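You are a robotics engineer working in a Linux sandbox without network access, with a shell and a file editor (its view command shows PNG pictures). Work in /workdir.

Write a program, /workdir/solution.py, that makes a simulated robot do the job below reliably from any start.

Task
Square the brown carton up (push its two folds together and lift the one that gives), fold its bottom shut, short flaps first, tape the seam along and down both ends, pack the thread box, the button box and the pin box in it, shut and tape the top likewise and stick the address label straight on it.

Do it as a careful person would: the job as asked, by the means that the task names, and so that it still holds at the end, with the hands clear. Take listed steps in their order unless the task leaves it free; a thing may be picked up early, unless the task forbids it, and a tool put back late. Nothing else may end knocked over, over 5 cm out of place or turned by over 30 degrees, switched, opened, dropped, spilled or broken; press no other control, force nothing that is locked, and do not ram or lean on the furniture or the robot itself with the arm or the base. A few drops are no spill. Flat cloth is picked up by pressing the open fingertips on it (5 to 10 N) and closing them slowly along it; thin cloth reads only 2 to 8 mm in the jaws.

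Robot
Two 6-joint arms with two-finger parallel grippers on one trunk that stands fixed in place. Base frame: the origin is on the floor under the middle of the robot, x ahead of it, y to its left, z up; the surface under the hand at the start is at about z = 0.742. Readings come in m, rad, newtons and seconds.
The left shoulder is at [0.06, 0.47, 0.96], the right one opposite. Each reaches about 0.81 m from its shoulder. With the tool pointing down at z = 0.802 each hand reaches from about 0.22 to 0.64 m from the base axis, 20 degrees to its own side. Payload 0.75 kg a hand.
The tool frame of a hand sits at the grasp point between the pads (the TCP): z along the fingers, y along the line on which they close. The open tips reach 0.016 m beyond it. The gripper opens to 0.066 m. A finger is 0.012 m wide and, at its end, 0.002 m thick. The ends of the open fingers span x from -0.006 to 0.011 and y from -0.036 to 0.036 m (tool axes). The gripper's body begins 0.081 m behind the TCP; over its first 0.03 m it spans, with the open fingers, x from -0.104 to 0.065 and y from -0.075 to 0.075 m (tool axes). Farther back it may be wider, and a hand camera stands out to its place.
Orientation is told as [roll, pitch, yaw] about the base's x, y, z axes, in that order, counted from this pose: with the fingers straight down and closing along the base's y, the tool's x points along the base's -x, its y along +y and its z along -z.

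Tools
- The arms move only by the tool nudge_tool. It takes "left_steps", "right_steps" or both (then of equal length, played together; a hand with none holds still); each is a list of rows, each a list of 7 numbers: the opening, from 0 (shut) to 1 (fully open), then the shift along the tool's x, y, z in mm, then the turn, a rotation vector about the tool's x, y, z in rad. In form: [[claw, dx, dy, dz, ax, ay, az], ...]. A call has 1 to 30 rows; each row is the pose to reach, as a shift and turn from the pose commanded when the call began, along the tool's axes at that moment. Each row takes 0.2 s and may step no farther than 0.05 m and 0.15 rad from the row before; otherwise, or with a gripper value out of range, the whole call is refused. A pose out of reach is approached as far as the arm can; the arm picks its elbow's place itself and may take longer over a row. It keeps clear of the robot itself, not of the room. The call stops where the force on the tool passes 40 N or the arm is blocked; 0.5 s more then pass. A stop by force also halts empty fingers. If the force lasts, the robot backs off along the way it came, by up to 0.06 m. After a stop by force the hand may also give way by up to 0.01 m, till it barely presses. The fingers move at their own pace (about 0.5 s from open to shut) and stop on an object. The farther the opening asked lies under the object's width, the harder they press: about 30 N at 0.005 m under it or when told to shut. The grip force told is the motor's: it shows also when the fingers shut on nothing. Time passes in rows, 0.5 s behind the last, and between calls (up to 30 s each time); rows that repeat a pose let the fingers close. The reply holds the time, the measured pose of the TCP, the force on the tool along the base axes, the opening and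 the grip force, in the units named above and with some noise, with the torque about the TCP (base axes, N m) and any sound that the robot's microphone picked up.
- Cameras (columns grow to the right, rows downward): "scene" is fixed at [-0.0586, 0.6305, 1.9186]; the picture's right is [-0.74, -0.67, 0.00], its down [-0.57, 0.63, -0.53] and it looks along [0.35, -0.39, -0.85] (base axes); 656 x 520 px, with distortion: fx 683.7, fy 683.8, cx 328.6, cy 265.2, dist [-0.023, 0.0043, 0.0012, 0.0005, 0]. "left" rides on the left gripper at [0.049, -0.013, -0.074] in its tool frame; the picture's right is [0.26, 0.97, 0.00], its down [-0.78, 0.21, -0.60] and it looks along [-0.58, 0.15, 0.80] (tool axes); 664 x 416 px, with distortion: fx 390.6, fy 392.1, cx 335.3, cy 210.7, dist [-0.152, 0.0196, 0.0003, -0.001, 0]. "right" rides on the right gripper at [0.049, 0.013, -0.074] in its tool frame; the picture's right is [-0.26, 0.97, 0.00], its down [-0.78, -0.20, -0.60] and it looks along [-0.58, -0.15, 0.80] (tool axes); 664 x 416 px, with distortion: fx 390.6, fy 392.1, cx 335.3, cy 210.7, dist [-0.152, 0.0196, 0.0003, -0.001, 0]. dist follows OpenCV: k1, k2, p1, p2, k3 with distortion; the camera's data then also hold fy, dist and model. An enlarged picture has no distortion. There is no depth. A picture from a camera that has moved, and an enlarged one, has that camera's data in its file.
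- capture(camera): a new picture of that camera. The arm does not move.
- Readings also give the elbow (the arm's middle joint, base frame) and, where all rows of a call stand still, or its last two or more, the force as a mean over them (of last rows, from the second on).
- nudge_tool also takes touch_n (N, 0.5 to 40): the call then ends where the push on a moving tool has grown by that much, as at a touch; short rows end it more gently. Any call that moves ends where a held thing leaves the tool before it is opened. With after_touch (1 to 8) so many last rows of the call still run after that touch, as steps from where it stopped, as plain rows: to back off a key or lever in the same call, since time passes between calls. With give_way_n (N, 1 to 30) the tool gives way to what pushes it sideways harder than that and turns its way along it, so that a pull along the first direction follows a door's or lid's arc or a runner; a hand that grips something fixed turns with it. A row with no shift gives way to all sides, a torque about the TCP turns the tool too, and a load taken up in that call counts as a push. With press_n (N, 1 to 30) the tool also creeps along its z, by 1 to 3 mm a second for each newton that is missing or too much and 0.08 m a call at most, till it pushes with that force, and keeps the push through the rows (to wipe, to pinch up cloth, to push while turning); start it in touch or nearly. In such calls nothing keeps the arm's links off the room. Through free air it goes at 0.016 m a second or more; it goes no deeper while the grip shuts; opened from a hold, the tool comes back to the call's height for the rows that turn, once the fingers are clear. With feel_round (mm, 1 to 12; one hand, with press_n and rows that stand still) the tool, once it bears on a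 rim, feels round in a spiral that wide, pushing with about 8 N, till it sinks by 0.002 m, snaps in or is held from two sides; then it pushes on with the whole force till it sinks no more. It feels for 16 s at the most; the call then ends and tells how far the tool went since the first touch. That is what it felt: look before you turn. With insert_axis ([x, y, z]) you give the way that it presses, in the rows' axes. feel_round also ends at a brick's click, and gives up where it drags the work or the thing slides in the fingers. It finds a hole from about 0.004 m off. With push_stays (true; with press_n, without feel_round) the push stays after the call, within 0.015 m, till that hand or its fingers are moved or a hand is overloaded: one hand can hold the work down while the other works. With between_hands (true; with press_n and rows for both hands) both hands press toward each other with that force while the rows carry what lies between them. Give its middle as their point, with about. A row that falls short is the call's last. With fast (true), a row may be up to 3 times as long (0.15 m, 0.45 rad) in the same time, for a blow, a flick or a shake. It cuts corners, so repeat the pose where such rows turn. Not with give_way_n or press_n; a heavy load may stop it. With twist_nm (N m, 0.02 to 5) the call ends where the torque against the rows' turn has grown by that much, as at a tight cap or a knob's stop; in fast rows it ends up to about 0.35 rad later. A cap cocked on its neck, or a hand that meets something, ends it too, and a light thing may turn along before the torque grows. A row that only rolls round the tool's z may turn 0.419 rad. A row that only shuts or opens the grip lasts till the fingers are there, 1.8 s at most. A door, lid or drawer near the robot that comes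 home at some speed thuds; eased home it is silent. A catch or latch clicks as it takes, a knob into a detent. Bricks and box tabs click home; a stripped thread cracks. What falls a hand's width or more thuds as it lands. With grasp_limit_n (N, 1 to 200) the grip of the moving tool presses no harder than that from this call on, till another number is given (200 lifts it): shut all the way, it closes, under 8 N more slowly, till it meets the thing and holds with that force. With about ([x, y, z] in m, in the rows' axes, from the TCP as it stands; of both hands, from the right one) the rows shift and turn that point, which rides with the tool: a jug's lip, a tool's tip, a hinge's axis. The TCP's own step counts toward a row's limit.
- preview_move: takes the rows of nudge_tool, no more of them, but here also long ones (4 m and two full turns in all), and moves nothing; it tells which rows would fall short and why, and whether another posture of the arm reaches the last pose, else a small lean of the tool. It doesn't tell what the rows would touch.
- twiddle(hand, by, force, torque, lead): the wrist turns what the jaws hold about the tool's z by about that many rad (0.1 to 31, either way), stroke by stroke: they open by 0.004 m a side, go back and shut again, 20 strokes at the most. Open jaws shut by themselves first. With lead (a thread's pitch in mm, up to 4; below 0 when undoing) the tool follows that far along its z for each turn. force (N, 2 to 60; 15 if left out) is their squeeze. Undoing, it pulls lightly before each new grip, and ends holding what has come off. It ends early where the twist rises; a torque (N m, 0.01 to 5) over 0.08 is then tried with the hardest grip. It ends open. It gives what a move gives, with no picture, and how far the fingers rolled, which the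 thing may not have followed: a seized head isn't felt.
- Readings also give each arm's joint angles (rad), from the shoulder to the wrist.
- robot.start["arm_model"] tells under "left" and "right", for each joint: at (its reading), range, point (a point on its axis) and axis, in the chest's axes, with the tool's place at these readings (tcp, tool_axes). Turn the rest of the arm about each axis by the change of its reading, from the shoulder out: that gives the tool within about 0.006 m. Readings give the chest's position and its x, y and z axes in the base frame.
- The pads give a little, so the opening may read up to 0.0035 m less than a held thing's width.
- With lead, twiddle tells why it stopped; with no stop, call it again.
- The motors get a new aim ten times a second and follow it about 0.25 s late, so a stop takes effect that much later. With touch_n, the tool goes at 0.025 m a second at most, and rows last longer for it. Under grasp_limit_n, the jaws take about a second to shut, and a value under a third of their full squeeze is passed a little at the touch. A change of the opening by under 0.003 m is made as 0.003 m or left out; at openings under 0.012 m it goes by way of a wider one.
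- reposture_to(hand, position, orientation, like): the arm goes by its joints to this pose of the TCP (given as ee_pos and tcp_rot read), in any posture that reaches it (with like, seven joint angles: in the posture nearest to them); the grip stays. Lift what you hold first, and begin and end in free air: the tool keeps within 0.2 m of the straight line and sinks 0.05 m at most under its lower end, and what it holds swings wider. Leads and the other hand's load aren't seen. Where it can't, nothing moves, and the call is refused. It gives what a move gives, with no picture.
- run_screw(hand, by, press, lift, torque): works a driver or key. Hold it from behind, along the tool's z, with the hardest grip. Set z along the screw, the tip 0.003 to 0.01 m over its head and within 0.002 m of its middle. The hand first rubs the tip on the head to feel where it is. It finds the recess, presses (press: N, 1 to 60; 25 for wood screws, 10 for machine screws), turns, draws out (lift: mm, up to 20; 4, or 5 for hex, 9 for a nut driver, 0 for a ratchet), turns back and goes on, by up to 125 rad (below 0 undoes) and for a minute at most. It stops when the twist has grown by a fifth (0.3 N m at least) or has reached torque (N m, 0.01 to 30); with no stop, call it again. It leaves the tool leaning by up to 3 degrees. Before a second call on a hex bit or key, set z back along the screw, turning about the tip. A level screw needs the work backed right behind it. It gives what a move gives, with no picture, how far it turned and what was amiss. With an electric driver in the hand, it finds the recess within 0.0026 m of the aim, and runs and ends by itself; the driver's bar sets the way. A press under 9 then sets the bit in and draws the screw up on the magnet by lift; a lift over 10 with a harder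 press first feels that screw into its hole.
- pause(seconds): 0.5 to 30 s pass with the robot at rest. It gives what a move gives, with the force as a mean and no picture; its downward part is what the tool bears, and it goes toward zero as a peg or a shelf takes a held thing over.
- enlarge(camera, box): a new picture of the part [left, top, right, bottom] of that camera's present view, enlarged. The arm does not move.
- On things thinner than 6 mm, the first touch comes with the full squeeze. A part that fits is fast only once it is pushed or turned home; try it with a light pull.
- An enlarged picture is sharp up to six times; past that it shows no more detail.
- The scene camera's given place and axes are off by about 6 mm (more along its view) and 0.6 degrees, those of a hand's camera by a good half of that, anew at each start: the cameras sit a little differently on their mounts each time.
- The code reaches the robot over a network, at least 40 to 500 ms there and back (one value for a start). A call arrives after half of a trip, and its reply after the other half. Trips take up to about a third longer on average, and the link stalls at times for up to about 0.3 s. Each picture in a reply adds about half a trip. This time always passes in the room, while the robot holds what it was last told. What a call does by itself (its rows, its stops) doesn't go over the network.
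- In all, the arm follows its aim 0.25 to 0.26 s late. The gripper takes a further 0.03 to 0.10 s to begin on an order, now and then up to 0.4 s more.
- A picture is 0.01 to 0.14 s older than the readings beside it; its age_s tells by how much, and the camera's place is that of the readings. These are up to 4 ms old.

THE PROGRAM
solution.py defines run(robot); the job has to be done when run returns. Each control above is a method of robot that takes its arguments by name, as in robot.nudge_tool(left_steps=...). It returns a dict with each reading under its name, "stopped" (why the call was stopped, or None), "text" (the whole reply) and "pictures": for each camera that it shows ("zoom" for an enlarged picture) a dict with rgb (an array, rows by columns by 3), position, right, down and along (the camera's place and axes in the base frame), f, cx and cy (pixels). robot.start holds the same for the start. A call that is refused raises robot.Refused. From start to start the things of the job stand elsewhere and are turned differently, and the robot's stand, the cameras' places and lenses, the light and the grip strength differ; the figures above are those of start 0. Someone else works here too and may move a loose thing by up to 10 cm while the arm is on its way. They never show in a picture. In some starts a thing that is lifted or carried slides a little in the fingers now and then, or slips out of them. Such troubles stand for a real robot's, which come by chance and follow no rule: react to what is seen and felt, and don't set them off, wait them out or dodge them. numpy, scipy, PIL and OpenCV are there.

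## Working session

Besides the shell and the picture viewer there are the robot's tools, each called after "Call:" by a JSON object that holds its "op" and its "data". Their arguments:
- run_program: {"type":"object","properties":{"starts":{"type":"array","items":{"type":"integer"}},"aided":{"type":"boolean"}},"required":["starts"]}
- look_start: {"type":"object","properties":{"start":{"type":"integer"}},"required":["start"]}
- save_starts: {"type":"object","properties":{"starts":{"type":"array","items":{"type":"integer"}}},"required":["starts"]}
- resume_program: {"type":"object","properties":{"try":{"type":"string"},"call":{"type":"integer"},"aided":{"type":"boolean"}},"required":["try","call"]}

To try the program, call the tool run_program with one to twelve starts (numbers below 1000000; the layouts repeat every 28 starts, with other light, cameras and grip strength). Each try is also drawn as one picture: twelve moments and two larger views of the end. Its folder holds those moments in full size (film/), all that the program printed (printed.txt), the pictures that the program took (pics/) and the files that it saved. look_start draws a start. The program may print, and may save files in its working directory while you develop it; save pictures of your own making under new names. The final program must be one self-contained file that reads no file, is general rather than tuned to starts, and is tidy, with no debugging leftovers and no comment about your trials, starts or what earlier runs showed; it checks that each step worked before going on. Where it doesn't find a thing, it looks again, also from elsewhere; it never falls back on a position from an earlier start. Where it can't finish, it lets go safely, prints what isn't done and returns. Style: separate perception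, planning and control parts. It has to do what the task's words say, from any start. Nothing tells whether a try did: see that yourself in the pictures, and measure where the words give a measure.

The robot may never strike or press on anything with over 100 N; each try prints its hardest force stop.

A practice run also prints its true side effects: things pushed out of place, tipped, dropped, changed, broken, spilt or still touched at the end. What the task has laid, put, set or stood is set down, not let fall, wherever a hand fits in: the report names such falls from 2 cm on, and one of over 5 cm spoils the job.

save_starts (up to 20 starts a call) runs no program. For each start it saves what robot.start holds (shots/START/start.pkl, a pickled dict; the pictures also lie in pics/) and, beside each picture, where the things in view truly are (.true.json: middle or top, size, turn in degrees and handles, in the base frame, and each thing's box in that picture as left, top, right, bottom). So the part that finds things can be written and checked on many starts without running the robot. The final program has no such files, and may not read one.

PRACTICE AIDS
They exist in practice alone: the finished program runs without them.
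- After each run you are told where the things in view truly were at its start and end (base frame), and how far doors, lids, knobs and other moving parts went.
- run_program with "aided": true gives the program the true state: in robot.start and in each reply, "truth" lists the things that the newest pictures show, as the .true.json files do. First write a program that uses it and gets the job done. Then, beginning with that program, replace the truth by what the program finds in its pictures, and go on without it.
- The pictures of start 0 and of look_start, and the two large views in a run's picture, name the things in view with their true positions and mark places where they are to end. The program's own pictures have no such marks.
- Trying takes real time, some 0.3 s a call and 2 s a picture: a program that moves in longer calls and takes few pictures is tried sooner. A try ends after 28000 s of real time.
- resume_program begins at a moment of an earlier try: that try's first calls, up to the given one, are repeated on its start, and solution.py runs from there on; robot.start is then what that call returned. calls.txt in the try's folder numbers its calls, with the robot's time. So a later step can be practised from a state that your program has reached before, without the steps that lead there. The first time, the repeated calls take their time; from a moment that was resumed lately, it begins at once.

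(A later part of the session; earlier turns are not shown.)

```bash
cd /workdir && cat src/10_geometry.py src/60_control.py src/70_workplace.py
```

```text
"""Squares up a flat carton, shuts and tapes its bottom, packs it, shuts, tapes and labels it.

The file has five parts: geometry and the model of the arms, perception (pictures to the places
of things), planning (places to hand paths), control (hand paths to calls of the robot) and the
job itself, in which every step is looked at and repeated until it has worked.
Lengths are in metres, forces in newtons and angles in degrees, save joint angles and rotation
vectors, which are in radians.
"""
import itertools
from typing import NamedTuple

import cv2
import numpy as np
from scipy.optimize import least_squares
from scipy.spatial.transform import Rotation

# ======================================================================================
# Geometry
# ======================================================================================

X, Y, Z = np.eye(3)
ZERO = np.zeros(3)
LEVEL = np.eye(3)
HOME = (ZERO, LEVEL)
DOWN = np.diag([-1.0, 1.0, -1.0])


class Trouble(Exception):
    """A step did not go as it should."""


# Pictures that show nothing of what is looked for can leave a fit without any points.
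FAILURES = (Trouble, ValueError, np.linalg.LinAlgError, cv2.error)


def vec(*parts):
    return np.array(parts, float)


def norm(v):
    return np.linalg.norm(v, axis=-1)


def unit(v):
    return v / np.maximum(norm(v), 1e-12)[..., None]


def dot(a, b):
    return np.einsum("...i,...i->...", a, b)


def turned(R, v):
    return np.einsum("...ij,...j->...i", R, v)


def rot(vector):
    return cv2.Rodrigues(np.asarray(vector, float))[0]


def rotvec(R):
    return Rotation.from_matrix(R).as_rotvec()


def about(axis, angle):
    """Rotations by angles in radians about the coordinate axis with this index."""
    i, j = (axis + 1) % 3, (axis + 2) % 3
    R = np.zeros(np.shape(angle) + (3, 3))
    R[..., axis, axis] = 1
    R[..., i, i] = R[..., j, j] = np.cos(angle)
    R[..., j, i] = np.sin(angle)
    R[..., i, j] = -R[..., j, i]
    return R


def turn(axis, degrees):
    return rot(np.radians(degrees) * axis)


def heading(v):
    return np.degrees(np.arctan2(v[1], v[0]))


def slope(v):
    return np.degrees(np.arcsin(np.clip(v[2] / norm(v), -1, 1)))


def blend(a, b, degrees):
    """The direction that lies so many degrees from a toward b, which is square to a."""
    return np.cos(np.radians(degrees)) * a + np.sin(np.radians(degrees)) * b


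def bearing(degrees):
    return blend(X, Y, degrees)


def wrap(angle, period=360.0):
    return (angle + period / 2) % period - period / 2


def axes_from(z, y):
    z = unit(z)
    y = unit(y - z * (y @ z))
    return np.column_stack([np.cross(y, z), y, z])


def aimed(toward, tilt, roll=0.0):
    """Tool axes that lean from straight down by tilt, the tips toward a heading."""
    return turn(Z, toward) @ turn(Y, -tilt) @ DOWN @ turn(Z, roll)


def ramp(x, start, end):
    return np.clip((x - start) / (end - start), 0, 1)


class Block(NamedTuple):
    """An obstacle."""
    centre: np.ndarray
    half: np.ndarray
    axes: np.ndarray = LEVEL

    def distance(self, points):
        beyond = np.abs((points - self.centre) @ self.axes) - self.half
        return norm(np.maximum(beyond, 0)) + np.minimum(beyond.max(-1), 0)


class Goal(NamedTuple):
    """A pose of a hand with its opening and the force it is to exert; None keeps what is."""
    p: np.ndarray = None
    R: np.ndarray = None
    grip: float = None
    push: np.ndarray = None

    def by(self, shift=ZERO, **changes):
        return self._replace(p=self.p + shift, **changes)


def between(a, b, share):
    return b._replace(p=a.p + share * (b.p - a.p), R=a.R @ rot(share * rotvec(a.R.T @ b.R)))
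# ======================================================================================
# Control
# ======================================================================================

class Stopped(Trouble):
    """The robot ended a move early."""


class Hand:
    """What is known of one arm. Poses are true ones, save sent and read, which are the robot's."""

    def __init__(self, side):
        self.side = side
        self.offsets = np.zeros(6)
        self.read_q = self.read = self.opening = self.force = None
        self.aim = Goal(grip=1.0, push=ZERO)
        self.sent, self.in_step = None, False
        self.rubbing, self.bias = np.zeros(6), np.zeros(6)
        self.let_go()

    def let_go(self):
        self.load, self.load_centre = 0.0, ZERO
        self.holding = self.held = self.cargo = self.tool_point = self.upright = None

    def hold(self, name, thing, balls):
        """Notes where the held thing is now; the balls cover it in its own frame."""
        self.holding, self.held = name, thing.carried(self.pose, HOME)
        self.cargo = cargo_of(self.held, balls)

    def take_reading(self, reply):
        signs = vec(-1, 1, 1, -1, 1, -1) if self.side == LEFT else 1
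        self.read_q = np.delete(reply[self.side + "_joint angles"], 2) * signs
        R = Rotation.from_euler("xyz", reply[self.side + "_tcp_rot"]).as_matrix() @ DOWN
        self.read = (np.array(reply[self.side + "_ee_pos"], float), R)
        self.opening = reply[self.side + "_grip_width"]
        self.force = np.array(reply[self.side + "_contact_force"], float)

    @property
    def q(self):
        return self.read_q + self.offsets

    @property
    def pose(self):
        return corrected(self.side, self.read_q, self.offsets, self.read)

    @property
    def aimed_q(self):
        q = nearest_form(posture(self.side, self.aim.p, self.aim.R), self.q)
        return self.q if np.isnan(q).any() else q

    @property
    def tips(self):
        p, R = self.pose
        return p + TIP * R[:, 2]

    def point(self, pose=None):
        p, R = pose or self.pose
        return p if self.tool_point is None else p + R @ self.tool_point

    def distance(self, goal):
        p, R = self.pose
        return norm(goal.p - p) + 0.1 * norm(rotvec(goal.R.T @ R))

    def nearest(self, commands):
        return int(np.argmin([self.distance(command.goal) for command in commands]))

    def commands(self, path):
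        """The poses to send so that the hand follows the path in spite of sag and friction."""
        p, R, pushes = (np.array([getattr(goal, key) for goal in path])
                        for key in ("p", "R", "push"))
        start = self.aimed_q
        q = joint_path(self.side, p, R, start)
        if joint_room(q).min() < 0:
            raise Trouble(f"the {self.side} hand cannot reach {p[joint_room(q).argmin()].round(3)}")
        chain = Chain(self.side, q)
        point = self.point((chain.p, chain.R))
        travel = np.diff(q, axis=0, prepend=start[None])
        if self.tool_point is None:
            gain = np.diff(pushes, axis=0, prepend=self.aim.push[None])
            travel += chain.torques(point, gain) / JOINT_STIFFNESS
        rubbing = [self.rubbing]
        for step in travel:
            rubbing.append(np.clip(rubbing[-1] + step / 0.003, -1, 1))
        torques = chain.torques(point, pushes) - chain.weight_torques(self.load, self.load_centre)
        sag = torques / JOINT_STIFFNESS
        lag = (JOINT_FRICTION + JOINT_DRAG * np.abs(sag)) * rubbing[1:]
        sent = Chain(self.side, q - self.offsets + self.bias + sag + lag)
        return [Command(*entry) for entry in zip(sent.p, sent.R, path, rubbing[1:])]


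class Command(NamedTuple):
    p: np.ndarray
    R: np.ndarray
    goal: Goal
    rubbing: np.ndarray


def steps_between(a, b, step, spin):
    return int(np.ceil(max(norm(b.p - a.p) / step, norm(rotvec(a.R.T @ b.R)) / spin) - 1e-6))


class Arms:
    """Moves the two hands along paths."""

    def __init__(self, robot):
        self.robot = robot
        self.hands = {side: Hand(side) for side in SIDES}
        self.sounds = []
        self._note(robot.start)
        for hand in self.hands.values():
            hand.sent = hand.read
            hand.aim = Goal(*hand.pose, 1.0, ZERO)

    def __getitem__(self, side):
        return self.hands[side]

    def _note(self, reply):
        if "left_ee_pos" in reply:
            for hand in self.hands.values():
                hand.take_reading(reply)
        self.sounds += str(reply.get("heard") or "").replace(",", " ").split()

    def call(self, tool, **arguments):
        try:
            reply = getattr(self.robot, tool)(**arguments)
        except self.robot.Refused as refusal:
            raise Trouble(f"{tool} was refused: {refusal}") from None
        self._note(reply)
        return reply

    def wait(self, seconds):
        self.call("pause", seconds=seconds)

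    def calibrate(self, side, offsets):
        hand = self[side]
        p, R = corrected(side, hand.aimed_q - hand.offsets, offsets - hand.offsets, hand.aim[:2])
        hand.aim, hand.offsets = hand.aim._replace(p=p, R=R), offsets

    def get_in_step(self, side):
        """In free air: sends a whole pose, so that what the robot was told is known again."""
        hand = self[side]
        if hand.in_step:
            return
        p, R = hand.read[0] + 0.015 * Z, hand.read[1]
        try:
            self.call("reposture_to", hand=side, position=p.tolist(),
                      orientation=Rotation.from_matrix(R @ DOWN).as_euler("xyz").tolist())
        except Trouble:
            return
        hand.sent, hand.in_step, hand.bias = (p, R), True, np.zeros(6)
        hand.aim = Goal(*hand.pose, hand.aim.grip, ZERO)

    def move(self, paths, step=0.03, spin=0.12, hold=0, restarts=0, **options):
        """Plays a goal or a list of goals for each hand named in paths, all in time.

        After a stop it goes on from where the hands are, so many times as restarts allows.
        """
        paths = self._fill(paths, step, spin, hold)
        rows = self._limit({side: self[side].commands(path) for side, path in paths.items()})
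        count = len(next(iter(rows.values())))
        turning = max(sum(norm(rotvec(a.R.T @ b.R)) for a, b in zip(row, row[1:]))
                      for row in rows.values())
        size = int(np.ceil(count / np.ceil(count / (30 if turning < 2.5 else 18))))
        for first in range(0, count, size):
            part = {side: row[first:first + size] for side, row in rows.items()}
            try:
                self._send(part, options)
            except Stopped:
                if not restarts:
                    raise
                done = first + max(self[side].nearest(row) for side, row in part.items())
                self.move({side: [command.goal for command in row[done:]] for side, row in rows.items()},
                          step, spin, 0, restarts - 1, **options)
                return

    def _fill(self, paths, step, spin, hold):
        filled = {side: [self[side].aim] for side in paths}
        for goals in zip(*([path] if isinstance(path, Goal) else path for path in paths.values())):
            ends = [(path[-1], Goal(*(old if new is None else new
                                      for old, new in zip(path[-1], goal))))
                    for path, goal in zip(filled.values(), goals)]
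            count = max(max(steps_between(a, b, step, spin), int(np.ceil(
                norm(b.push - a.push) / 4 - 1e-6)), 1) for a, b in ends)
            for path, (a, b) in zip(filled.values(), ends):
                path += [between(a, b, share)._replace(push=a.push + share * (b.push - a.push))
                         for share in np.arange(1, count + 1) / count]
        return {side: path[1:] + path[-1:] * hold for side, path in filled.items()}

    def _limit(self, rows):
        """Splits the steps that the robot would refuse as too long."""
        limited = {side: [Goal(*self[side].sent)] for side in rows}
        for commands in zip(*rows.values()):
            ends = [(row[-1], command) for row, command in zip(limited.values(), commands)]
            count = max(1, *(steps_between(a, b, 0.049, 0.148) for a, b in ends))
            for row, (a, b) in zip(limited.values(), ends):
                row += [between(a, b, share) for share in np.arange(1, count + 1) / count]
        return {side: row[1:] for side, row in limited.items()}

    def _send(self, rows, options):
        steps = {}
        for side, row in rows.items():
            p, R = self[side].sent
            steps[side + "_steps"] = [
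                np.r_[c.goal.grip, 1000 * R.T @ (c.p - p), rotvec(R.T @ c.R)].tolist() for c in row]
        reply = self.call("nudge_tool", **steps, **options)
        short = "out of reach" in reply["text"]
        for side, row in rows.items():
            hand, last = self[side], row[-1]
            if reply["stopped"] or short:
                last, hand.in_step = row[hand.nearest(row)], False
            hand.sent, hand.aim, hand.rubbing = last[:2], last.goal, last.rubbing
        if "commanded pose is now the measured" in reply["text"]:
            for hand in self.hands.values():
                hand.sent, hand.aim = hand.read, Goal(*hand.pose, hand.aim.grip, ZERO)
        for hand in (self[side] for side in rows):
            if hand.distance(hand.aim) > 0.07:
                short, hand.in_step = True, False
        for hand in self.hands.values():
            if hand.holding not in (None, LABEL) and hand.opening < 0.012:
                lost = hand.holding
                hand.let_go()
                raise Trouble(f"the {lost} has slipped out of the fingers")
        if reply["stopped"] or short:
            raise Stopped(reply["stopped"] or "a hand could not follow its path")

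    def shift(self, side, by, **options):
        aim = self[side].aim
        R = within_reach(side, aim.p + by, aim.R, ZERO, reach=0.598)
        self.move({side: Goal(aim.p + by, R)}, **options)

    def lower(self, side, goal):
        """Goes down to a goal, or until the hand is held up."""
        hand = self[side]
        for stage in self._fill({side: goal}, 0.006, 0.1, 0)[side]:
            if hand.pose[0][2] - hand.aim.p[2] > 0.008:
                return
            self.move({side: stage})

    def grip(self, side, opening, hold=3, **options):
        self.move({side: Goal(grip=opening)}, hold=hold, **options)

    def settle(self, *sides, tolerance=0.001):
        """In free air: works off what the hands still lack of their aims."""
        for _ in range(3):
            paths = {}
            for hand in (self[side] for side in sides):
                if norm(hand.point() - hand.point(hand.aim[:2])) > tolerance:
                    error = hand.aimed_q - hand.q
                    error[np.abs(error) < 0.001] = 0
                    rubbing = np.where(error != 0, np.sign(error), hand.rubbing)
                    hand.bias = np.clip(
                        hand.bias + error * np.where(rubbing * hand.rubbing > 0, 1, 0.5), -0.06, 0.06)
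                    hand.rubbing, paths[hand.side] = rubbing, hand.aim
            if not paths:
                return
            self.move(paths)

    def level(self, side, height):
        """Works a hand to a height in small steps."""
        for _ in range(6):
            lack = height - self[side].pose[0][2]
            if abs(lack) > 0.0005:
                self.shift(side, np.clip(0.7 * lack, -0.002, 0.002) * Z)

    def feel(self, side, direction, distance=0.03, step=0.003):
        """Steps in a direction until the hand stays behind; returns where, or None."""
        hand, least = self[side], np.inf
        for _ in range(int(distance / step) + 1):
            self.shift(side, step * direction)
            lag = (hand.aim.p - hand.pose[0]) @ direction
            if lag - least > 0.9 * step:
                return hand.pose[0]
            least = min(lag, least + 0.0005)
        return None
class Workplace:
    """The arms, the cameras and what is known of the things on the table."""

    def __init__(self, robot):
        self.arms = Arms(robot)
        self.scene = {k: v for k, v in robot.start["pictures"]["scene"].items()}
        self.scene_eye = camera_pose(self.scene)[0]
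        self.calibration = None
        self.things = {}
        self.gun_lift = self.gun_home = self.gun_heading = self.closing_spot = None
        self.stiffness = 1.0
        self.tumbled, self.carton_before = set(), []
        self.fixtures = {"table": TABLE, "clutter": CLUTTER, "poster": backdrop(0.56)}

    def blocks(self, skip=()):
        return (STAND + [block for name, block in self.fixtures.items() if name not in skip]
                + [block for name, thing in self.things.items() if name not in skip
                   for block in thing.blocks()])

    def others(self, name):
        return [thing for other, thing in self.things.items() if other != name]

    def fixed(self, without=None, boxes=False):
        """What the hands must keep clear of wherever they work, the table aside."""
        return Obstacles(self.blocks(("table", "mat", CARTON, LABEL, without, *(() if boxes else BOX_SIZES))))

    def put_down(self, side):
        hand = self.arms[side]
        self.things[hand.holding] = hand.held.carried(HOME, hand.pose)
        hand.let_go()

    def obstacles(self, side, skip=()):
        other = self.arms[OTHER[side]]
        return Obstacles(self.blocks(skip),
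                         Chain(other.side, other.q).balls(other.aim.grip, other.cargo))

    def travel(self, side, goal, skip=(), room=0.025):
        self.arms.get_in_step(side)
        route = plan_route(self.arms[side], goal, self.obstacles(side, skip), room)
        self.arms.move({side: route}, step=0.04, spin=0.14)

    def withdraw(self, side):
        """Eases a hand off whatever it touches or pinches, and backs it away."""
        hand = self.arms[side]
        p, R = hand.pose
        grip = 0.0 if hand.holding else min(1.0, hand.opening / JAW + 0.2)
        steps = [p - 0.03 * R[:, 2] + 0.015 * Z, p - 0.05 * R[:, 2] + 0.04 * Z]
        for goal in [Goal(p, R, grip, ZERO)] + [
                Goal(point, within_reach(side, point, R, ZERO)) for point in steps]:
            with suppress(Trouble):
                self.arms.move({side: goal}, step=0.01, hold=2)

    def take_places(self, goals):
        """Takes hands to their goals, after moving an arm aside that is in the way of one."""
        for side, goal in goals.items():
            mine = Chain(side, posture(side, goal.p, goal.R)).balls(1.0, self.arms[side].cargo)
            if gap_between(mine, self.obstacles(side).balls) < 0.03:
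                self.rest(OTHER[side], around(goal.p, 0.1))
        for side, goal in goals.items():
            self.travel(side, goal)

    def rest(self, side, targets):
        self.travel(side, plan_rest(self.arms[side], targets, self.obstacles(side), self.scene_eye))

    def shoot(self, camera, box=None):
        if box is None:
            picture = self.arms.call("capture", camera=camera)["pictures"][camera]
        else:
            picture = self.arms.call("enlarge", camera=camera, box=box)["pictures"]["zoom"]
        centres, radii = zip(*(Chain(side, self.arms[side].q).silhouette(
            self.arms[side].opening / JAW) for side in SIDES))
        q = None if camera == "scene" else self.arms[camera].read_q
        return Shot(camera, picture, q, (np.vstack(centres), np.concatenate(radii)))

    def shoot_closely(self, point, radius):
        """An enlarged picture of the scene camera round a point, or the whole if that is off it."""
        position, axes = camera_pose(self.scene)
        x, y, depth = (point - position) @ axes
        centre = self.scene["f"] * vec(x, y) / depth + (self.scene["cx"], self.scene["cy"])
        half = max(self.scene["f"] * radius / depth, 45) * vec(1.2, 1)
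        size = self.scene["rgb"].shape[1::-1]
        low, high = np.clip(centre - half, 0, size), np.clip(centre + half, 0, size)
        if (high - low).min() < 40:
            return self.shoot("scene")
        return self.shoot("scene", [int(v) for v in (*low, *high)])

    def view(self, camera):
        return self.calibration.view(self.shoot(camera))

    def close_view(self, point, radius):
        return self.calibration.view(self.shoot_closely(point, radius))

    def look(self, side, point, radius, direction, distance=0.27):
        """Takes the hand's camera to a place from which it sees round a point; gives its view."""
        self.travel(side, plan_look(self.arms[side], around(point, radius), direction, distance,
                                    self.obstacles(side), self.scene_eye))
        return self.view(side)
```

```bash
cd /workdir && cat src/86_pack.py src/90_run.py
```

```text
def turn_over(place):
    """Squeezes the carton between two opposite upright edges and turns it about that diagonal."""
    arms, carton = place.arms, place.things[CARTON]
    target = plan_packing_place(place.fixed(boxes=True), place.things["mat"], carton)
    stages = turning_over(carton, target)
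    place.take_places({side: at_edge(side, *stages[0], out=0.045) for side in SIDES})
    if carton_has_moved(place):
        return
    arms.move(edge_paths(stages[:1], out=0.012))
    arms.settle(*SIDES)
    arms.move(edge_paths(stages[:1]), step=0.004)
    arms.move(edge_paths(stages[:1], 9), hold=2)
    place.things[CARTON], place.carton_before = target, [carton]
    arms.move(edge_paths(stages, 9), step=0.012, spin=0.07, restarts=2)
    arms.move(edge_paths(stages[-1:]), step=0.01)
    arms.move(edge_paths(stages[-1:], out=0.05), step=0.01)
    spot_carton(place, [carton])
    inspect(place, guesses=[carton])
    place.carton_before = []


def pack(place, name):
    """Takes a box by one end, lowers it into the carton until it nears the floor and lets go."""
    arms, hand = place.arms, place.arms[LEFT]
    if not hand.holding:
        place.rest(RIGHT, around(place.things[CARTON].top, 0.15))
        take_box(place, name, BOX_SIZES[name][0] / 2 - 0.018, range(PACKING[name][1], 22, 4))
        arms.shift(LEFT, 0.04 * Z, step=0.015)
    way_in, way_out = packing_path(place.things[CARTON], hand.held, name)
    place.travel(LEFT, way_in[0])
    if carton_has_moved(place):
        return
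    arms.settle(LEFT)
    arms.move({LEFT: way_in[1:3]}, step=0.02)
    arms.move({LEFT: way_in[3:]}, step=0.008, spin=0.06)
    arms.grip(LEFT, min(1.0, (hand.opening + 0.012) / JAW))
    hand.let_go()
    arms.move({LEFT: way_out}, step=0.02)


def is_packed(place, name):
    """Looks into the carton for a box that is neither on the table nor in the hand."""
    if name in place.things or place.arms[LEFT].holding:
        return False
    for side, direction in ((LEFT, -Z), (RIGHT, 0.3 * X - Z), (LEFT, 0.4 * Y - Z)):
        view = place.look(side, place.things[CARTON].centre, 0.08, direction, 0.28)
        share = share_in_carton(place.things[CARTON], name, [view])
        print("in carton", name, share)
        if share > 0.15:
            return True
    find_lost(place, [name])
    return False


def draw_along(place, target):
    """Pinches the near short flap of the open carton and draws the carton to the target."""
    arms, carton = place.arms, place.things[CARTON]
    above, *path = easiest(LEFT, turning_paths(carton, target), place.fixed())[0]
    place.rest(RIGHT, around(target.top, 0.15))
    place.travel(LEFT, above)
    if carton_has_moved(place):
        return
    arms.settle(LEFT)
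    arms.move({LEFT: path[0]}, step=0.015)
    arms.grip(LEFT, 0.0, hold=4, grasp_limit_n=200)
    arms.move({LEFT: [goal.by(0.004 * Z, grip=0.0) for goal in path] + [path[-1].by(grip=0.0)]},
              step=0.012, spin=0.06)
    arms.grip(LEFT, 0.6)
    arms.shift(LEFT, -0.08 * path[-1].R[:, 2])
    place.things[CARTON] = glide(carton, target, 1)
    inspect(place)


def take_label(place):
    """Pinches the label's free end and peels it off the feeder."""
    arms, hand, feeder = place.arms, place.arms[RIGHT], place.things[FEEDER]
    place.things[FEEDER] = Thing(FEEDER_SHAPE, feeder.p, feeder.R)
    path, _ = easiest(RIGHT, label_grasps(feeder), place.fixed(without=FEEDER), room=0.008)
    place.take_places({RIGHT: path[0]})
    path = last_look(place, FEEDER, [place.view(RIGHT), place.close_view(path[1].p, 0.14)], path)
    if not path:
        return
    scooping, peeling = path[:len(LABEL_SCOOPING)], path[len(LABEL_SCOOPING):]
    for goal in scooping[:2]:
        arms.move({RIGHT: goal}, step=0.01, grasp_limit_n=200)
        arms.settle(RIGHT)
    arms.move({RIGHT: scooping[2:]}, step=0.004, hold=1)
    arms.move({RIGHT: peeling[0]}, hold=4)
    arms.move({RIGHT: peeling[1:]}, step=0.005)
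    hand.hold(LABEL, pinched_label(-90).carried(HOME, hand.pose), LABEL_BALLS)
    feeder = place.things[FEEDER]
    place.things[FEEDER] = Thing(BARE_FEEDER_SHAPE, feeder.p, feeder.R)


def lay_label(place):
    """Lays the label on the carton; the left hand holds it while the right lets go, and dabs it."""
    arms, hand, carton = place.arms, place.arms[RIGHT], place.things[CARTON]
    place.take_places({RIGHT: label_path(carton, hand.held, LABEL_LAYING)[0]})
    expected = hand.held.carried(HOME, hand.pose)
    views = [place.look(LEFT, expected.p, 0.06, vec(0.1, -0.6, -1), 0.22), place.close_view(expected.p, 0.12)]
    label, fit = fit_held_label(expected, hand.pose, views, list(place.things.values()))
    print("label", fit, (expected.R.T @ (label.p - expected.p)).round(4), np.degrees(rotvec(expected.R.T @ label.R)).round(1))
    if fit < 0.4:
        hand.let_go()
        raise Trouble("the label is not in the hand")
    hand.hold(LABEL, label, LABEL_BALLS)
    if carton_has_moved(place):
        return
    carton, held = place.things[CARTON], hand.held
    path = label_path(carton, held, LABEL_LAYING)
    arms.move({RIGHT: path[0]}, step=0.01)
    arms.settle(RIGHT)
    arms.move({RIGHT: path[1:]}, step=0.006, spin=0.06)
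    hand.let_go()
    place.things[LABEL] = laid_label(carton)
    dabs = [easiest(LEFT, dabbing_paths(carton, along), place.fixed())[0] for along in LABEL_DABS]
    place.travel(LEFT, dabs[0][0], room=0.012)
    bear_down(place, dabs[0], 12)
    leave = label_path(carton, held, LABEL_LEAVING, 0.15)
    arms.move({RIGHT: leave[0]}, step=0.004, hold=3)
    arms.move({RIGHT: leave[1:]}, step=0.004)
    lift_off(place)
    for dab in dabs[1:]:
        arms.move({LEFT: dab[0]})
        bear_down(place, dab, 8)
        lift_off(place)


def label_is_on(place):
    """Looks whether the label lies flat and straight on the top of the carton."""
    top = place.things[CARTON].top
    place.rest(RIGHT, around(top, 0.15))
    views = [place.look(LEFT, place.things[LABEL].p, 0.07, -Z, 0.24)]
    place.rest(LEFT, around(top, 0.15))
    views.insert(0, place.close_view(top, 0.2))
    del place.things[LABEL]
    if not track(place, views):
        views = inspect(place)
    carton = place.things[CARTON]
    label, fit = best_fit([laid_label(carton)], views, [carton])
    place.things[LABEL] = label
    print("label on", fit, carton.R.T @ (label.p - carton.top), heading(label.R[:, 0]) - heading(carton.u))
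    return fit > 0.5 and norm(label.R[:, 0] - carton.u) < np.radians(8)
def recover(place):
    for side in SIDES:
        place.withdraw(side)


def persist(place, step, done, look_again, tries=6):
    """Repeats a step until it is seen to be done."""
    reason, troubled = "it did not work", False
    for _ in range(tries):
        try:
            if troubled:
                recover(place)
                look_again(place)
                if done(place):
                    return
            troubled = False
            step(place)
            if done(place):
                return
        except FAILURES as trouble:
            reason, troubled = trouble, True
            print(f"Trying again, as {trouble}.")
    raise Trouble(reason)


def look_for_carton(place):
    """Finds the carton again, flat or opened to any angle, and with its flaps as they are."""
    carton = place.things[CARTON]
    if carton.R[2, 2] > 0.5:
        covered = carton.joints[list(LONG_FLAPS)].min() > 30
        flaps = LONG_FLAPS if covered else LONG_FLAPS + SHORT_FLAPS
        spot_carton(place, place.carton_before)
        inspect(place, flaps if carton.is_rigid else (0, *flaps), place.carton_before)
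    elif carton.corner_angle > 50:
        spot_carton(place)
        inspect(place, loose=(0,))
    else:
        find_lost(place, BOX_SIZES)
        place.things[CARTON] = carton.with_joints(0, max(carton.corner_angle, 8))
        inspect(place, loose=(0,))


def square_carton(place):
    rises = itertools.cycle(TIP_RISES)

    def step(place):
        if place.things[CARTON].corner_angle < 12:
            lay_out(place)
        square_up(place, dict(zip(SIDES, next(rises))))

    persist(place, step, lambda place: place.things[CARTON].corner_angle > 78, look_for_carton, 9)


def stand_carton(place):
    def step(place):
        if place.things[CARTON].corner_angle < 65:
            square_carton(place)
        stand_up(place)

    persist(place, step, lambda place: place.things[CARTON].R[2, 2] > 0.9, look_for_carton)


def bring_to_closing_place(place):
    """Draws the carton to where the hands can shut and tape it, unless they can where it is."""
    carton = place.things[CARTON]
    if place.closing_spot and apart(carton, place.closing_spot) < 0.008:
        return
    target, leeways = closing_place(place, carton.is_rigid), itertools.count(0.5, 0.4)

    def cost(carton):
        costs = (top_costs if carton.is_rigid else bottom_costs)(carton, place.fixed(without=GUN))
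        return standing_cost(carton, place.fixed(boxes=True), place.things["mat"]) + sum(costs)

    def is_there(place):
        carton = place.things[CARTON]
        print("closing place", carton.centre.round(3), round(heading(carton.u)), target.centre.round(3), round(heading(target.u)), round(cost(carton), 2), round(cost(target), 2))
        return apart(carton, target) < 0.012 or cost(carton) < cost(target) + next(leeways)

    if not is_there(place):
        persist(place, lambda place: draw_along(place, target), is_there, look_for_carton)
    place.closing_spot = place.things[CARTON]


def shut_flaps(place):
    for short, pair, angle in ((True, SHORT_FLAPS, 74), (False, LONG_FLAPS, 36)):
        def step(place):
            if place.things[CARTON].joints[UPPER + BACK] < 15:
                bring_to_closing_place(place)
            fold_flaps(place, short)

        persist(place, step, lambda place: place.things[CARTON].joints[list(pair)].min() > angle,
                look_for_carton)


def tape_up(place):
    hand = place.arms[RIGHT]

    def find_gun(place):
        find_lost(place, [GUN])
        if GUN in place.things:
            locate(place, GUN, gun_views(place))

    def return_gun(place):
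        if hand.holding:
            persist(place, put_gun, lambda place: not hand.holding, find_gun)

    def step(place):
        if not hand.holding:
            shove_within_reach(place, taping_costs)
            persist(place, take_gun, lambda place: hand.holding, find_gun, 8)
        if start_strip(place):
            run_strip(place)
            end_strip(place)
            return_gun(place)

    def look_again(place):
        return_gun(place)
        find_gun(place)
        look_for_carton(place)

    persist(place, step, lambda place: not hand.holding and tape_is_on(place), look_again, 5)


def turn_carton_over(place):
    persist(place, turn_over, lambda place: place.things[CARTON].is_rigid, look_for_carton)


def pack_boxes(place):
    for name in PACKING:
        persist(place, lambda place: pack(place, name), lambda place: is_packed(place, name),
                inspect)


def stick_label(place):
    def step(place):
        shove_within_reach(place, labelling_costs)
        if not place.arms[RIGHT].holding:
            take_label(place)
        if place.arms[RIGHT].holding:
            lay_label(place)

    persist(place, step, lambda place: LABEL in place.things, inspect)
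    if not label_is_on(place):
        raise Trouble("the label does not lie straight on the carton")


def tidy_up(place):
    """Swings the gun back if it had to be swung to be reached, and takes the hands away."""
    def lack(place):
        return wrap(place.gun_heading - heading(place.things[GUN].R[:, 0]))

    if place.gun_heading is not None and abs(lack(place)) > 15:
        persist(place, lambda place: swing_gun(place, lack(place)),
                lambda place: abs(lack(place)) < 15, lambda place: locate(place, GUN, scan(place)))
    for side in SIDES:
        place.rest(side, around(place.things[CARTON].top, 0.15))


def give_up(place):
    """Backs off and sets down what the hands hold."""
    recover(place)
    try:
        if place.arms[LEFT].holding:
            set_box_down(place, footprint(place.things[CARTON]))
        if place.arms[RIGHT].holding == GUN:
            put_gun(place)
        if place.arms[RIGHT].holding == LABEL:
            place.travel(RIGHT, next(label_grasps(place.things[FEEDER]))[0]._replace(grip=0.0))
            place.arms.grip(RIGHT, 1.0)
    except FAILURES as trouble:
        print(f"A hand still holds something, as {trouble}.")


STEPS = ((calibrate, "finding the mat"), (survey, "finding the things"),
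         (square_carton, "squaring the carton up"), (stand_carton, "standing it up"),
         (shut_flaps, "shutting its bottom"), (tape_up, "taping its bottom"),
         (turn_carton_over, "turning it over"), (pack_boxes, "packing the boxes"),
         (bring_to_closing_place, "turning it round"), (shut_flaps, "shutting its top"),
         (tape_up, "taping its top"), (stick_label, "sticking the label on"),
         (tidy_up, "tidying up"))


def run(robot):
    place = Workplace(robot)
    for index, (step, _) in enumerate(STEPS):
        try:
            step(place)
        except FAILURES as trouble:
            give_up(place)
            left = ", ".join(name for _, name in STEPS[index:])
            print(f"Stopped, as {trouble}. Not done: {left}.")
            return
```

```bash
cd /workdir && cat src/56_paths2.py
```

```text
# ---- turning the standing carton ----

def turning_paths(carton, target):
    """Ways in which the left hand can pinch an upright flap and draw the carton along by it."""
    short = carton.joints[UPPER + NEAR_END] < 15
    out = -X if short else Y
    hinge = ((LENGTH if short else WIDTH) + CARD) / 2 * out - short * SHORT_FLAP_DROP * Z
    for lean, roll in itertools.product((0, 12, 24, 36), (-90, 90)):
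        path = []
        for share in np.linspace(0, 1, 9):
            axes = glide(carton, target, min(1.3 * share, 1)).R
            top = carton.top + share ** 2 * (target.top - carton.top)
            point = top + axes @ (hinge + 0.029 * blend(Z, out, share ** 2 * lean))
            R = within_reach(LEFT, point, aimed(heading(-axes @ out), share ** 2 * lean, roll), ZERO)
            path.append(Goal(point, R, 0.7, ZERO))
        above = path[0].p + 0.075 * Z
        yield [path[0]._replace(p=above, R=within_reach(LEFT, above, path[0].R, ZERO))] + path


# ---- folding flaps: the flap's angle, the fingertip's radius, tilt, opening and force ----

SHORT_FOLD = ((-12, 0.088, 22, 0.7, 0), (-16, 0.055, 22, 0.7, 0), (0, 0.053, 22, 0.7, 0),
              (20, 0.053, 22, 0.7, 3), (45, 0.052, 22, 0.7, 4), (70, 0.05, 22, 0.5, 4),
              (90, 0.046, 22, 0.2, 4), (115, 0.042, 20, 0, 5), (135, 0.04, 15, 0, 5),
              (160, 0.036, 12, 0, 6))
SHORT_RETURN = ((135, 0.04, 15, 0, 3), (110, 0.04, 20, 0, 0), (80, 0.04, 22, 0, 0),
                (45, 0.06, 22, 0, 0), (20, 0.11, 22, 0, 0))
LONG_FOLD = ((-10, 0.095, 30, 0.7, 0), (-16, 0.052, 30, 0.7, 0), (0, 0.05, 30, 0.7, 0),
             (25, 0.05, 30, 0.7, 4), (45, 0.05, 35, 0.5, 5), (70, 0.048, 38, 0.3, 5),
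             (92, 0.045, 38, 0.1, 6))
LONG_RETURN = ((70, 0.048, 38, 0.1, 2), (40, 0.05, 35, 0.1, 0), (10, 0.08, 35, 0.1, 0))
BRACING = ((-12, 0.088, 22, 0.7, 0), (20, -0.016, 22, 0.7, 0),
           *((0, -0.014, 22, 0.7, force) for force in (1, 3, 3, 2, 1)),
           (20, -0.016, 22, 0.7, 0), (-12, 0.088, 22, 0.7, 0))


def on_flap(side, hinge, inward, lean, angle, radius, tilt, grip, force):
    """The fingers astride a flap, with the pad of the outer one on it."""
    R = turn(inward, lean) @ aimed(heading(inward), tilt, -90 if side == LEFT else 90)
    pad = vec(0.003, -JAW / 2 * grip * np.sign(R[:, 1] @ inward), TIP)
    normal = blend(inward, -Z, angle)
    point = hinge + radius * blend(Z, inward, angle) - 0.002 * normal
    R = within_reach(side, point, R, pad)
    return Goal(point - R @ pad, R, grip, force * normal)


def from_rest(stages, rest):
    """The stages of a fold for a flap that already stands at the angle rest."""
    rest -= np.clip(rest, -6, 3)
    return [(angle + rest if angle < 0 else max(angle, rest), *more) for angle, *more in stages]


def folding_stages(carton, short):
    """Each hand's stages of folding a pair of flaps, and how many of them come before the return.

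    The two pushes balance as long as the flaps stand alike. If one is far ahead, its hand braces
    the wall instead, while the other flap catches up.
    """
    fold, back = (SHORT_FOLD, SHORT_RETURN) if short else (LONG_FOLD, LONG_RETURN)
    rests = dict(zip((RIGHT, LEFT), carton.joints[list(SHORT_FLAPS if short else LONG_FLAPS)]))
    behind, ahead = sorted(SIDES, key=rests.get)
    if rests[behind] < min(rests[ahead] - 15, 38):
        count = len(BRACING) - 2
        return {ahead: BRACING, behind: from_rest(fold[:count] + back[-2:], rests[behind])}, count
    return {side: from_rest(fold + back, rests[side]) for side in SIDES}, len(fold)


def flap_paths(side, carton, short, stages):
    """Paths on which a hand can go through the stages at its flap."""
    sign = 1 if side == LEFT else -1
    if short:
        inward, across = sign * carton.u, blend(carton.u, carton.v, carton.corner_angle)
        middle = carton.top - (LENGTH + CARD) / 2 * inward - SHORT_FLAP_DROP * Z
        hinges = [middle + aside * across for aside in (0.02, 0.035, 0.005)]
        leans = (0, -11, 11) if side == LEFT else (-11, 0, -22)
    else:
        inward = -sign * carton.v
        hinges = [carton.top - (WIDTH + CARD) / 2 * inward]
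        leans = (-22, -11, -33, 0) if side == LEFT else (0, 11, -11)
    for flatter, hinge, lean in itertools.product((0, 13), hinges, leans):
        yield [on_flap(side, hinge, inward, lean, angle, radius, tilt + flatter * (angle < 100), *more)
               for angle, radius, tilt, *more in stages]


def folding_paths(carton, short, obstacles):
    """Paths on which both hands fold a pair of flaps, where their return begins, their strain."""
    paths, (stages, count) = {}, folding_stages(carton, short)
    if short:
        blocks = carton.blocks()
        obstacles = obstacles.plus([blocks[3 + flap]._replace(half=blocks[3 + flap].half - 0.014)
                                    for flap in LONG_FLAPS])
    for side in (RIGHT, LEFT):
        paths[side] = easiest(side, flap_paths(side, carton, short, stages[side]), obstacles,
                              beside=paths.get(RIGHT))[0]
    return paths, count, strain(paths, obstacles)


# ---- taping: the roller's place along and above the seam, the handle's rise, the force ----

GUN_GRASP, GUN_GRASP_TILT, GUN_HANG = vec(-0.089, -0.025, -0.007), 24, 48
SWINGING_GRIP = 22
GUN_BALLS = np.c_[[ROLLER, vec(0.095, -0.033, 0), vec(0.054, -0.038, 0), ZERO, vec(-0.076, -0.023, 0),
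                   vec(-0.166, -0.025, 0)], (0.03, 0.03, 0.035, 0.062, 0.03, 0.022)]
HANGING_GUN = KINDS[GUN].model.at(ZERO).carried((GUN_GRASP, aimed(0, GUN_HANG, 180)), HOME)
TAPE_NEAR = ((0.143, 0.03, 72, 0, 0), (0.135, -0.04, 78, 0, 0), (0.124, -0.04, 78, 0, 0))
TAPE_UP = ((0.116, -0.04, 78, 0, 0), (0.109, -0.04, 78, -7, 0), (0.109, -0.002, 78, -7, 0))
TAPE_OVER = ((0.111, 0.008, 78, -4, 0), (0.111, 0.028, 77, -1, 0))
TAPE_IN = ((0.088, 0.026, 77, -1, 0),)
TAPE_ON = ((0.085, 0.014, 77, -1, -12), (0.035, 0.014, 77, -1, -12))
TAPE_ALONG = ((-0.03, 0.014, 65, -1, -12), (-0.104, 0.014, 45, -1, -10))
TAPE_OFF = ((-0.112, 0.011, 42, 0, -9), (-0.118, 0.003, 35, 0, -3), (-0.119, -0.005, 28, 0, 0))
TAPE_PRESS = ((-0.114, -0.012, 26, 0, -1),)
END_PRESSES = (2, 3.5, 5, 6.5, 8, 9.5, 11, 12.5)
ROLLER_AT_END = 0.116
TAPE_TAIL = 0.04
TAPE_AWAY = ((-0.13, -0.02, 50, 0, 0), (-0.13, 0.04, 58, 0, 0), (-0.1, 0.065, 62, 0, 0))


def cargo_of(held, balls):
    return np.c_[held.p + balls[:, :3] @ held.R.T, balls[:, 3]]


def gun_grasps(gun):
    for tilt in (GUN_GRASP_TILT, GUN_GRASP_TILT + 5):
        goal = Goal(gun.point(GUN_GRASP), gun.R @ aimed(0, tilt, 180), 0.6, ZERO)
        yield [goal.by(0.07 * Z), goal]


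def span_of(side, goal):
    """How far the wrist is from the shoulder."""
    return norm(goal.p - HAND_LENGTH * goal.R[:, 2] - SHOULDER[side])


def gun_lift(grasp, gun, obstacles):
    """Draws the gun nearer if the arm is stretched, and lifts it while it swings in the fingers."""
    inward = unit((SHOULDER[RIGHT] - grasp.p) * vec(1, 1, 0))
    pull = next((pull for pull in np.arange(span_of(RIGHT, grasp) - 0.5, 0.02, -0.01)
                 if obstacles.gap(*footprint(gun.at(gun.p + pull * inward))) > 0.015), 0.0)
    return [grasp.by(by * inward + up * Z, grip=0.0)
            for by, up in ((0, 0), (pull, 0), (pull, 0.1), (pull + 0.02, 0.15))]


def swung(gun, angle):
    return gun.at(R=turn(Z, angle) @ gun.R)


def gun_swings(gun, angle):
    """Paths on which the fingers, loosely astride the handle, swing the gun about its roll."""
    for along in (-0.165, -0.13):
        path = []
        for share in np.linspace(0, 1, 7):
            stage = swung(gun, share * angle)
            point = stage.point(vec(along, -0.025, -0.008))
            R = within_reach(RIGHT, point + 0.05 * Z, stage.R @ aimed(0, 0, 180), reach=0.588)
            path.append(tips_at(point, R, 0.58, ZERO))
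        yield ([path[0].by(up * Z, grip=0.75) for up in (0.055, 0)] + path
               + [path[-1].by(up * Z, grip=0.75) for up in (0, 0.055)])


def plan_gun_swing(gun, obstacles):
    """By how much to swing the gun for its handle to be within easy reach."""
    def cost(angle):
        grasp = next(gun_grasps(swung(gun, angle)))
        gap = min(obstacles.gap(*footprint(swung(gun, share * angle))) for share in (0.4, 0.7, 1))
        return (0.002 * abs(angle) + 0.4 * (angle != 0) + 2 * ramp(gap, 0.012, 0) * (angle != 0)
                + 20 * max(span_of(RIGHT, grasp[1]) - 0.55, 0) + strain({RIGHT: grasp}, obstacles))

    return min(range(-90, 91, 10), key=cost)


def taping_path(carton, held, stages):
    """Goals for the hand that holds the gun, which lies as held in its frame."""
    path = []
    for along, above, rise, inward, down in stages:
        ahead = -blend(-carton.u, Z, rise)
        R = np.column_stack([ahead, np.cross(ahead, carton.v), -carton.v]) @ held.R.T
        roller = carton.top + along * carton.u + above * Z
        path.append(Goal(roller - R @ held.point(ROLLER), R, 0.0, inward * carton.u + down * Z))
    return path


EASING_OFF = ((0.003, 2, 14), (0.005, 2, 11), (0.006, 2, 8), (0.006, 1, 4), (0.006, 0, 0))


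def seam_holds(carton):
    """Paths on which the left hand's open fingers come down on both long flaps."""
    for tilt in (45, 52, 38):
        goal = tips_at(carton.top - 0.04 * carton.u + 0.003 * Z, aimed(heading(carton.u), tilt), 1.0, ZERO)
        yield [goal.by(0.06 * Z), goal]


def side_holds(carton):
    """Paths on which the left hand's shut tips come down on the carton beside the tape."""
    for along, swing in itertools.product((0, -0.025, -0.05), (0, 15)):
        point = carton.top + carton.R @ vec(along, 0.055, 0.003)
        goal = tips_at(point, aimed(heading(-carton.v) + swing, 40, -90), 0.0, ZERO)
        yield [goal.by(0.05 * Z), goal]


# ---- turning the carton over between two edges ----

DIAGONAL = np.degrees(np.arctan2(WIDTH, LENGTH))
EDGE_GRIPS = {LEFT: (58, 45, -15), RIGHT: (45, 45, 0)}


def at_edge(side, middle, axis_heading, angle, squeeze=0.0, out=0.0):
    """Open jaws round an upright edge of the carton, turned by angle about its diagonal."""
    axis = bearing(axis_heading)
    inward = axis if side == LEFT else -axis
    first, last, swing = EDGE_GRIPS[side]
    level = np.cos(np.radians(angle))
    tilt = 90 - (90 - (first if level > 0 else last)) * level
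    R = turn(Z, swing) @ turn(axis, angle) @ aimed(heading(inward), tilt, 180)
    return tips_at(middle - (0.0935 + out) * inward, R, 1.0, squeeze * inward)


def turning_over(carton, target):
    """The middle between the hands, the heading of the diagonal and the angle, step by step."""
    start, end = carton.centre - 0.011 * Z, target.centre + 0.011 * Z
    first, last = heading(carton.u) - DIAGONAL, heading(target.u) + DIAGONAL
    stages = [(start + height * Z, first, 0) for height in (0, 0.03, 0.06)]
    for share in np.linspace(0, 1, 19)[1:]:
        middle = start + share * (end - start)
        middle[2] = np.interp(share, (0, 0.15, 0.5, 0.75, 1), (
            start[2] + 0.06, MAT_Z + 0.185, MAT_Z + 0.185, MAT_Z + 0.165, end[2] + 0.07))
        stages.append((middle, first + share * (last - first), 180 * share))
    return stages + [(end + height * Z, last, 180) for height in (0.035, 0)]


def edge_paths(stages, squeeze=0.0, out=0.0):
    return {side: [at_edge(side, *stage, squeeze, out) for stage in stages] for side in SIDES}


# ---- packing: the end that a box goes to, the hand's tilt at the table and in the carton, and
# the least height of the hand there ----

PACKING = {"thread box": (1, -6, 16, 0.818), "button box": (-1, -18, 16, 0.818),
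           "pin box": (0, -12, 20, 0.807)}
FLOOR_Z = MAT_Z + 2 * CARD


def in_carton(carton, height, pitch, toward):
    """The left hand in the open carton, swung so that its tips are toward one end (-1 to 1)."""
    R = turn(Z, heading(carton.v)) @ turn(X, -25 * toward) @ aimed(0, pitch)
    p = carton.centre + 0.034 * carton.v + 0.05 * toward * carton.u
    return Goal(vec(p[0], p[1], height), R, 0.9, ZERO)


def packing_path(carton, held, name):
    """The left hand's way down into the carton until the box nears the floor, and out again."""
    toward, _, pitch, lowest = PACKING[name]
    down = in_carton(carton, 0, pitch, toward)
    height = max(lowest, FLOOR_Z - held.carried(HOME, down[:2]).corners(0)[:, 2].min())
    way_in = ((1.01, pitch + 15, 0), (0.93, pitch, 0), (0.87, pitch - 5, 0),
              (max(0.845, height + 0.015), pitch - 3, 0.3 * toward),
              (height + 0.008, pitch, toward), (height, pitch, toward))
    way_out = ((height + 0.025, pitch, 0.8 * toward), (0.88, pitch, 0.3 * toward),
               (0.95, pitch + 10, 0), (1.0, pitch + 15, 0))
    return [[in_carton(carton, *stage)._replace(grip=None) for stage in way]
            for way in (way_in, way_out)]


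# ---- the label: the fingertips' place along and above it, and the fingers' slope ----

LABEL_ASIDE, LABEL_PINCH = 0.032, vec(0.015 - LABEL_LENGTH / 2, 0, 0)
LABEL_SCOOPING = ((-0.007, 0.04, 1.0), (-0.007, -0.0115, 0.9), (0.0095, -0.0115, 0.7),
                  (0.011, -0.002, 0.55), (0.0145, 0.006, 0.4), (0.018, 0.011, 0.25))
LABEL_PEELING = ((0.018, 0.011, 0), (0.018, 0.022, 0), (0.027, 0.05, 0), (0.045, 0.08, 0),
                 (0.055, 0.13, 0))
LABEL_LAYING = ((-0.02, 0.09, 35), (-0.018, 0.052, 35), (-0.026, 0.03, 30), (-0.031, 0.012, 25),
                (-0.033, 0.006, 22))
LABEL_LEAVING = ((-0.033, 0.01, 22), (-0.078, 0.01, 22), (-0.088, 0.05, 30))
LABEL_DABS = (-0.005, 0.036, -0.038)
LABEL_BALLS = np.array([(0.015, 0, 0, 0.04)])


def pinched_label(roll):
    """The label in the frame of a hand that has pinched its end."""
    return Thing(LABEL_SHAPE, -LABEL_PINCH, LEVEL).carried(tips_at(ZERO, aimed(0, 90, roll))[:2], HOME)


def laid_label(carton):
    return Thing(LABEL_SHAPE, carton.top + carton.R @ vec(0, LABEL_ASIDE, 0.0025), carton.R)


def label_grasps(feeder):
    """Paths on which the lower finger curls the label's free end up, and the pinch peels it off.

    Their stages give that finger's place beyond and above the free end, and the opening.
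    """
    ahead = feeder.R[:, 0]
    for tilt in (45, 40, 35, 30):
        R = aimed(heading(ahead), tilt, -90)
        yield [tips_at(feeder.point(vec(beyond - LABEL_LENGTH / 2, 0, above))
                       + JAW / 2 * grip * blend(ahead, Z, tilt), R, grip, ZERO)
               for beyond, above, grip in LABEL_SCOOPING + LABEL_PEELING]


def label_path(carton, held, stages, grip=0.0):
    """Goals for the hand that holds the label, which lies as held in its frame."""
    path = []
    for along, above, rise in stages:
        R = carton.R @ turn(Y, rise) @ held.R.T
        point = carton.top + carton.R @ vec(along, LABEL_ASIDE, above + 0.002)
        path.append(Goal(point - R @ held.point(LABEL_PINCH), R, grip, ZERO))
    return path


def dabbing_paths(carton, along):
    """Paths on which the left hand's shut tips come down on the label, so far along it."""
    point = carton.top + carton.R @ vec(along, LABEL_ASIDE + 0.002, 0.002)
    for swing in (0, -12, 12):
        R = within_reach(LEFT, point + 0.04 * Z, aimed(heading(-carton.v) + swing, 36, -90))
        goal = tips_at(point, R, 0.0, ZERO)
        yield [goal.by(0.04 * Z), goal]


# ---- the places to work at ----

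def standing_cost(carton, fixed, mat):
    """How near a standing carton is to other things and to the edges of the mat and table."""
    points, radii = footprint(carton)
    beyond = np.maximum(np.abs(points - mat.p).max(0)[:2] - MAT_HALF, 0)
    return (np.maximum(1 - fixed.gap(points, radii) / 0.02, 0) ** 2 + 2 * beyond.sum()
            + (beyond[0] / 0.045) ** 3)


def gun_stretch(carton, held):
    """0 if the arm stays well bent all along the seam, 1 if it gets too straight to feel force."""
    path = taping_path(carton, held, TAPE_NEAR + TAPE_OVER + TAPE_OFF + TAPE_PRESS)
    return max((max(span_of(RIGHT, goal) for goal in path) - 0.55) / 0.038, 0) ** 2


def taping_costs(carton, fixed):
    """The strains of taping the carton, one by one."""
    yield gun_stretch(carton, HANGING_GUN)
    stages = TAPE_NEAR[:2] + TAPE_OVER[1:] + TAPE_ALONG + TAPE_PRESS + TAPE_AWAY[:2]
    yield strain({RIGHT: taping_path(carton, HANGING_GUN, stages)}, fixed,
                 cargo_of(HANGING_GUN, GUN_BALLS))
    yield easiest(LEFT, seam_holds(carton), fixed)[1]
    yield easiest(LEFT, side_holds(carton), fixed)[1]


def folding_costs(carton, fixed):
    for short in (True, False):
        yield folding_paths(carton.with_joints(UPPER, 0, 0, 0, 0), short, fixed)[2]


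def labelling_costs(carton, fixed):
    stages = LABEL_LAYING[::4] + LABEL_LEAVING
    yield strain({RIGHT: label_path(carton, pinched_label(-90), stages)}, fixed)
    yield easiest(LEFT, dabbing_paths(carton, LABEL_DABS[1]), fixed)[1]


def cheapest(trials, first_cost, further_costs):
    """The trial with the least sum of costs, and that sum; hopeless ones are dropped early."""
    best, least = None, np.inf
    for total, trial in sorted(((first_cost(trial), trial) for trial in trials), key=lambda e: e[0]):
        costs = further_costs(trial)
        while total < least:
            cost = next(costs, None)
            if cost is None:
                best, least = trial, total
            else:
                total += cost
    return best, least


def plan_standing_place(fixed, mat, wish, yaws, lower_shut, further_costs):
    """The easiest place for the standing carton near a wished-for x, y and yaw."""
    trials = [standing_carton((x, y), yaw, lower_shut=lower_shut) for x in np.arange(0.38, 0.53, 0.015)
              for y in wish[1] + np.arange(-0.045, 0.12, 0.015) for yaw in yaws]
    return cheapest(trials, lambda trial: standing_cost(trial, fixed, mat) + 0.01 * abs(
        heading(trial.u) - wish[2]) + norm(trial.centre[:2] - wish[:2]), further_costs)


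def bottom_costs(carton, fixed):
    yield strain(edge_paths(turning_over(carton, carton)[:3:2], out=0.035), fixed)
    yield from taping_costs(carton, fixed)
    yield from folding_costs(carton, fixed)


def top_costs(carton, fixed):
    for costs in (labelling_costs, taping_costs, folding_costs):
        yield from costs(carton, fixed)


def packing_costs(carton, fixed):
    yield strain({LEFT: [in_carton(carton, *stage) for stage in (
        (1.01, 31, 0), (0.93, 16, 0), (0.818, 16, 1), (0.818, 16, -1))]}, fixed)


def plan_closing_place(fixed, fixed_without_gun, mat, top):
    costs = top_costs if top else bottom_costs
    return plan_standing_place(fixed, mat, CLOSING_PLACE, range(-42, -12, 3), top,
                               lambda trial: costs(trial, fixed_without_gun))[0]


def plan_shove(carton, costs, fixed, fixed_without_gun, mat):
    """By how much to slide the shut carton for a step with these costs; None if not at all."""
    now = sum(costs(carton, fixed_without_gun))
    if now < 1.5:
        return None
    shifts = np.arange(-0.075, 0.076, 0.015)
    target, least = cheapest(
        [carton.at(carton.p + vec(x, y, 0)) for x in shifts for y in shifts],
        lambda trial: standing_cost(trial, fixed, mat) + 8 * norm(trial.p - carton.p),
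        lambda trial: costs(trial, fixed_without_gun))
    return target.p - carton.p if least < now + standing_cost(carton, fixed, mat) - 0.5 else None


def plan_packing_place(fixed, mat, carton):
    """Where to set the carton down when it is turned over."""
    def costs(trial):
        yield from packing_costs(trial, fixed)
        stages = turning_over(carton, trial)
        yield strain(edge_paths(stages[-1:], out=0.05), fixed)
        yield strain(edge_paths(stages[::2]), fixed)

    return plan_standing_place(fixed, mat, PACKING_PLACE, range(-120, -89, 5), True, costs)[0]
```

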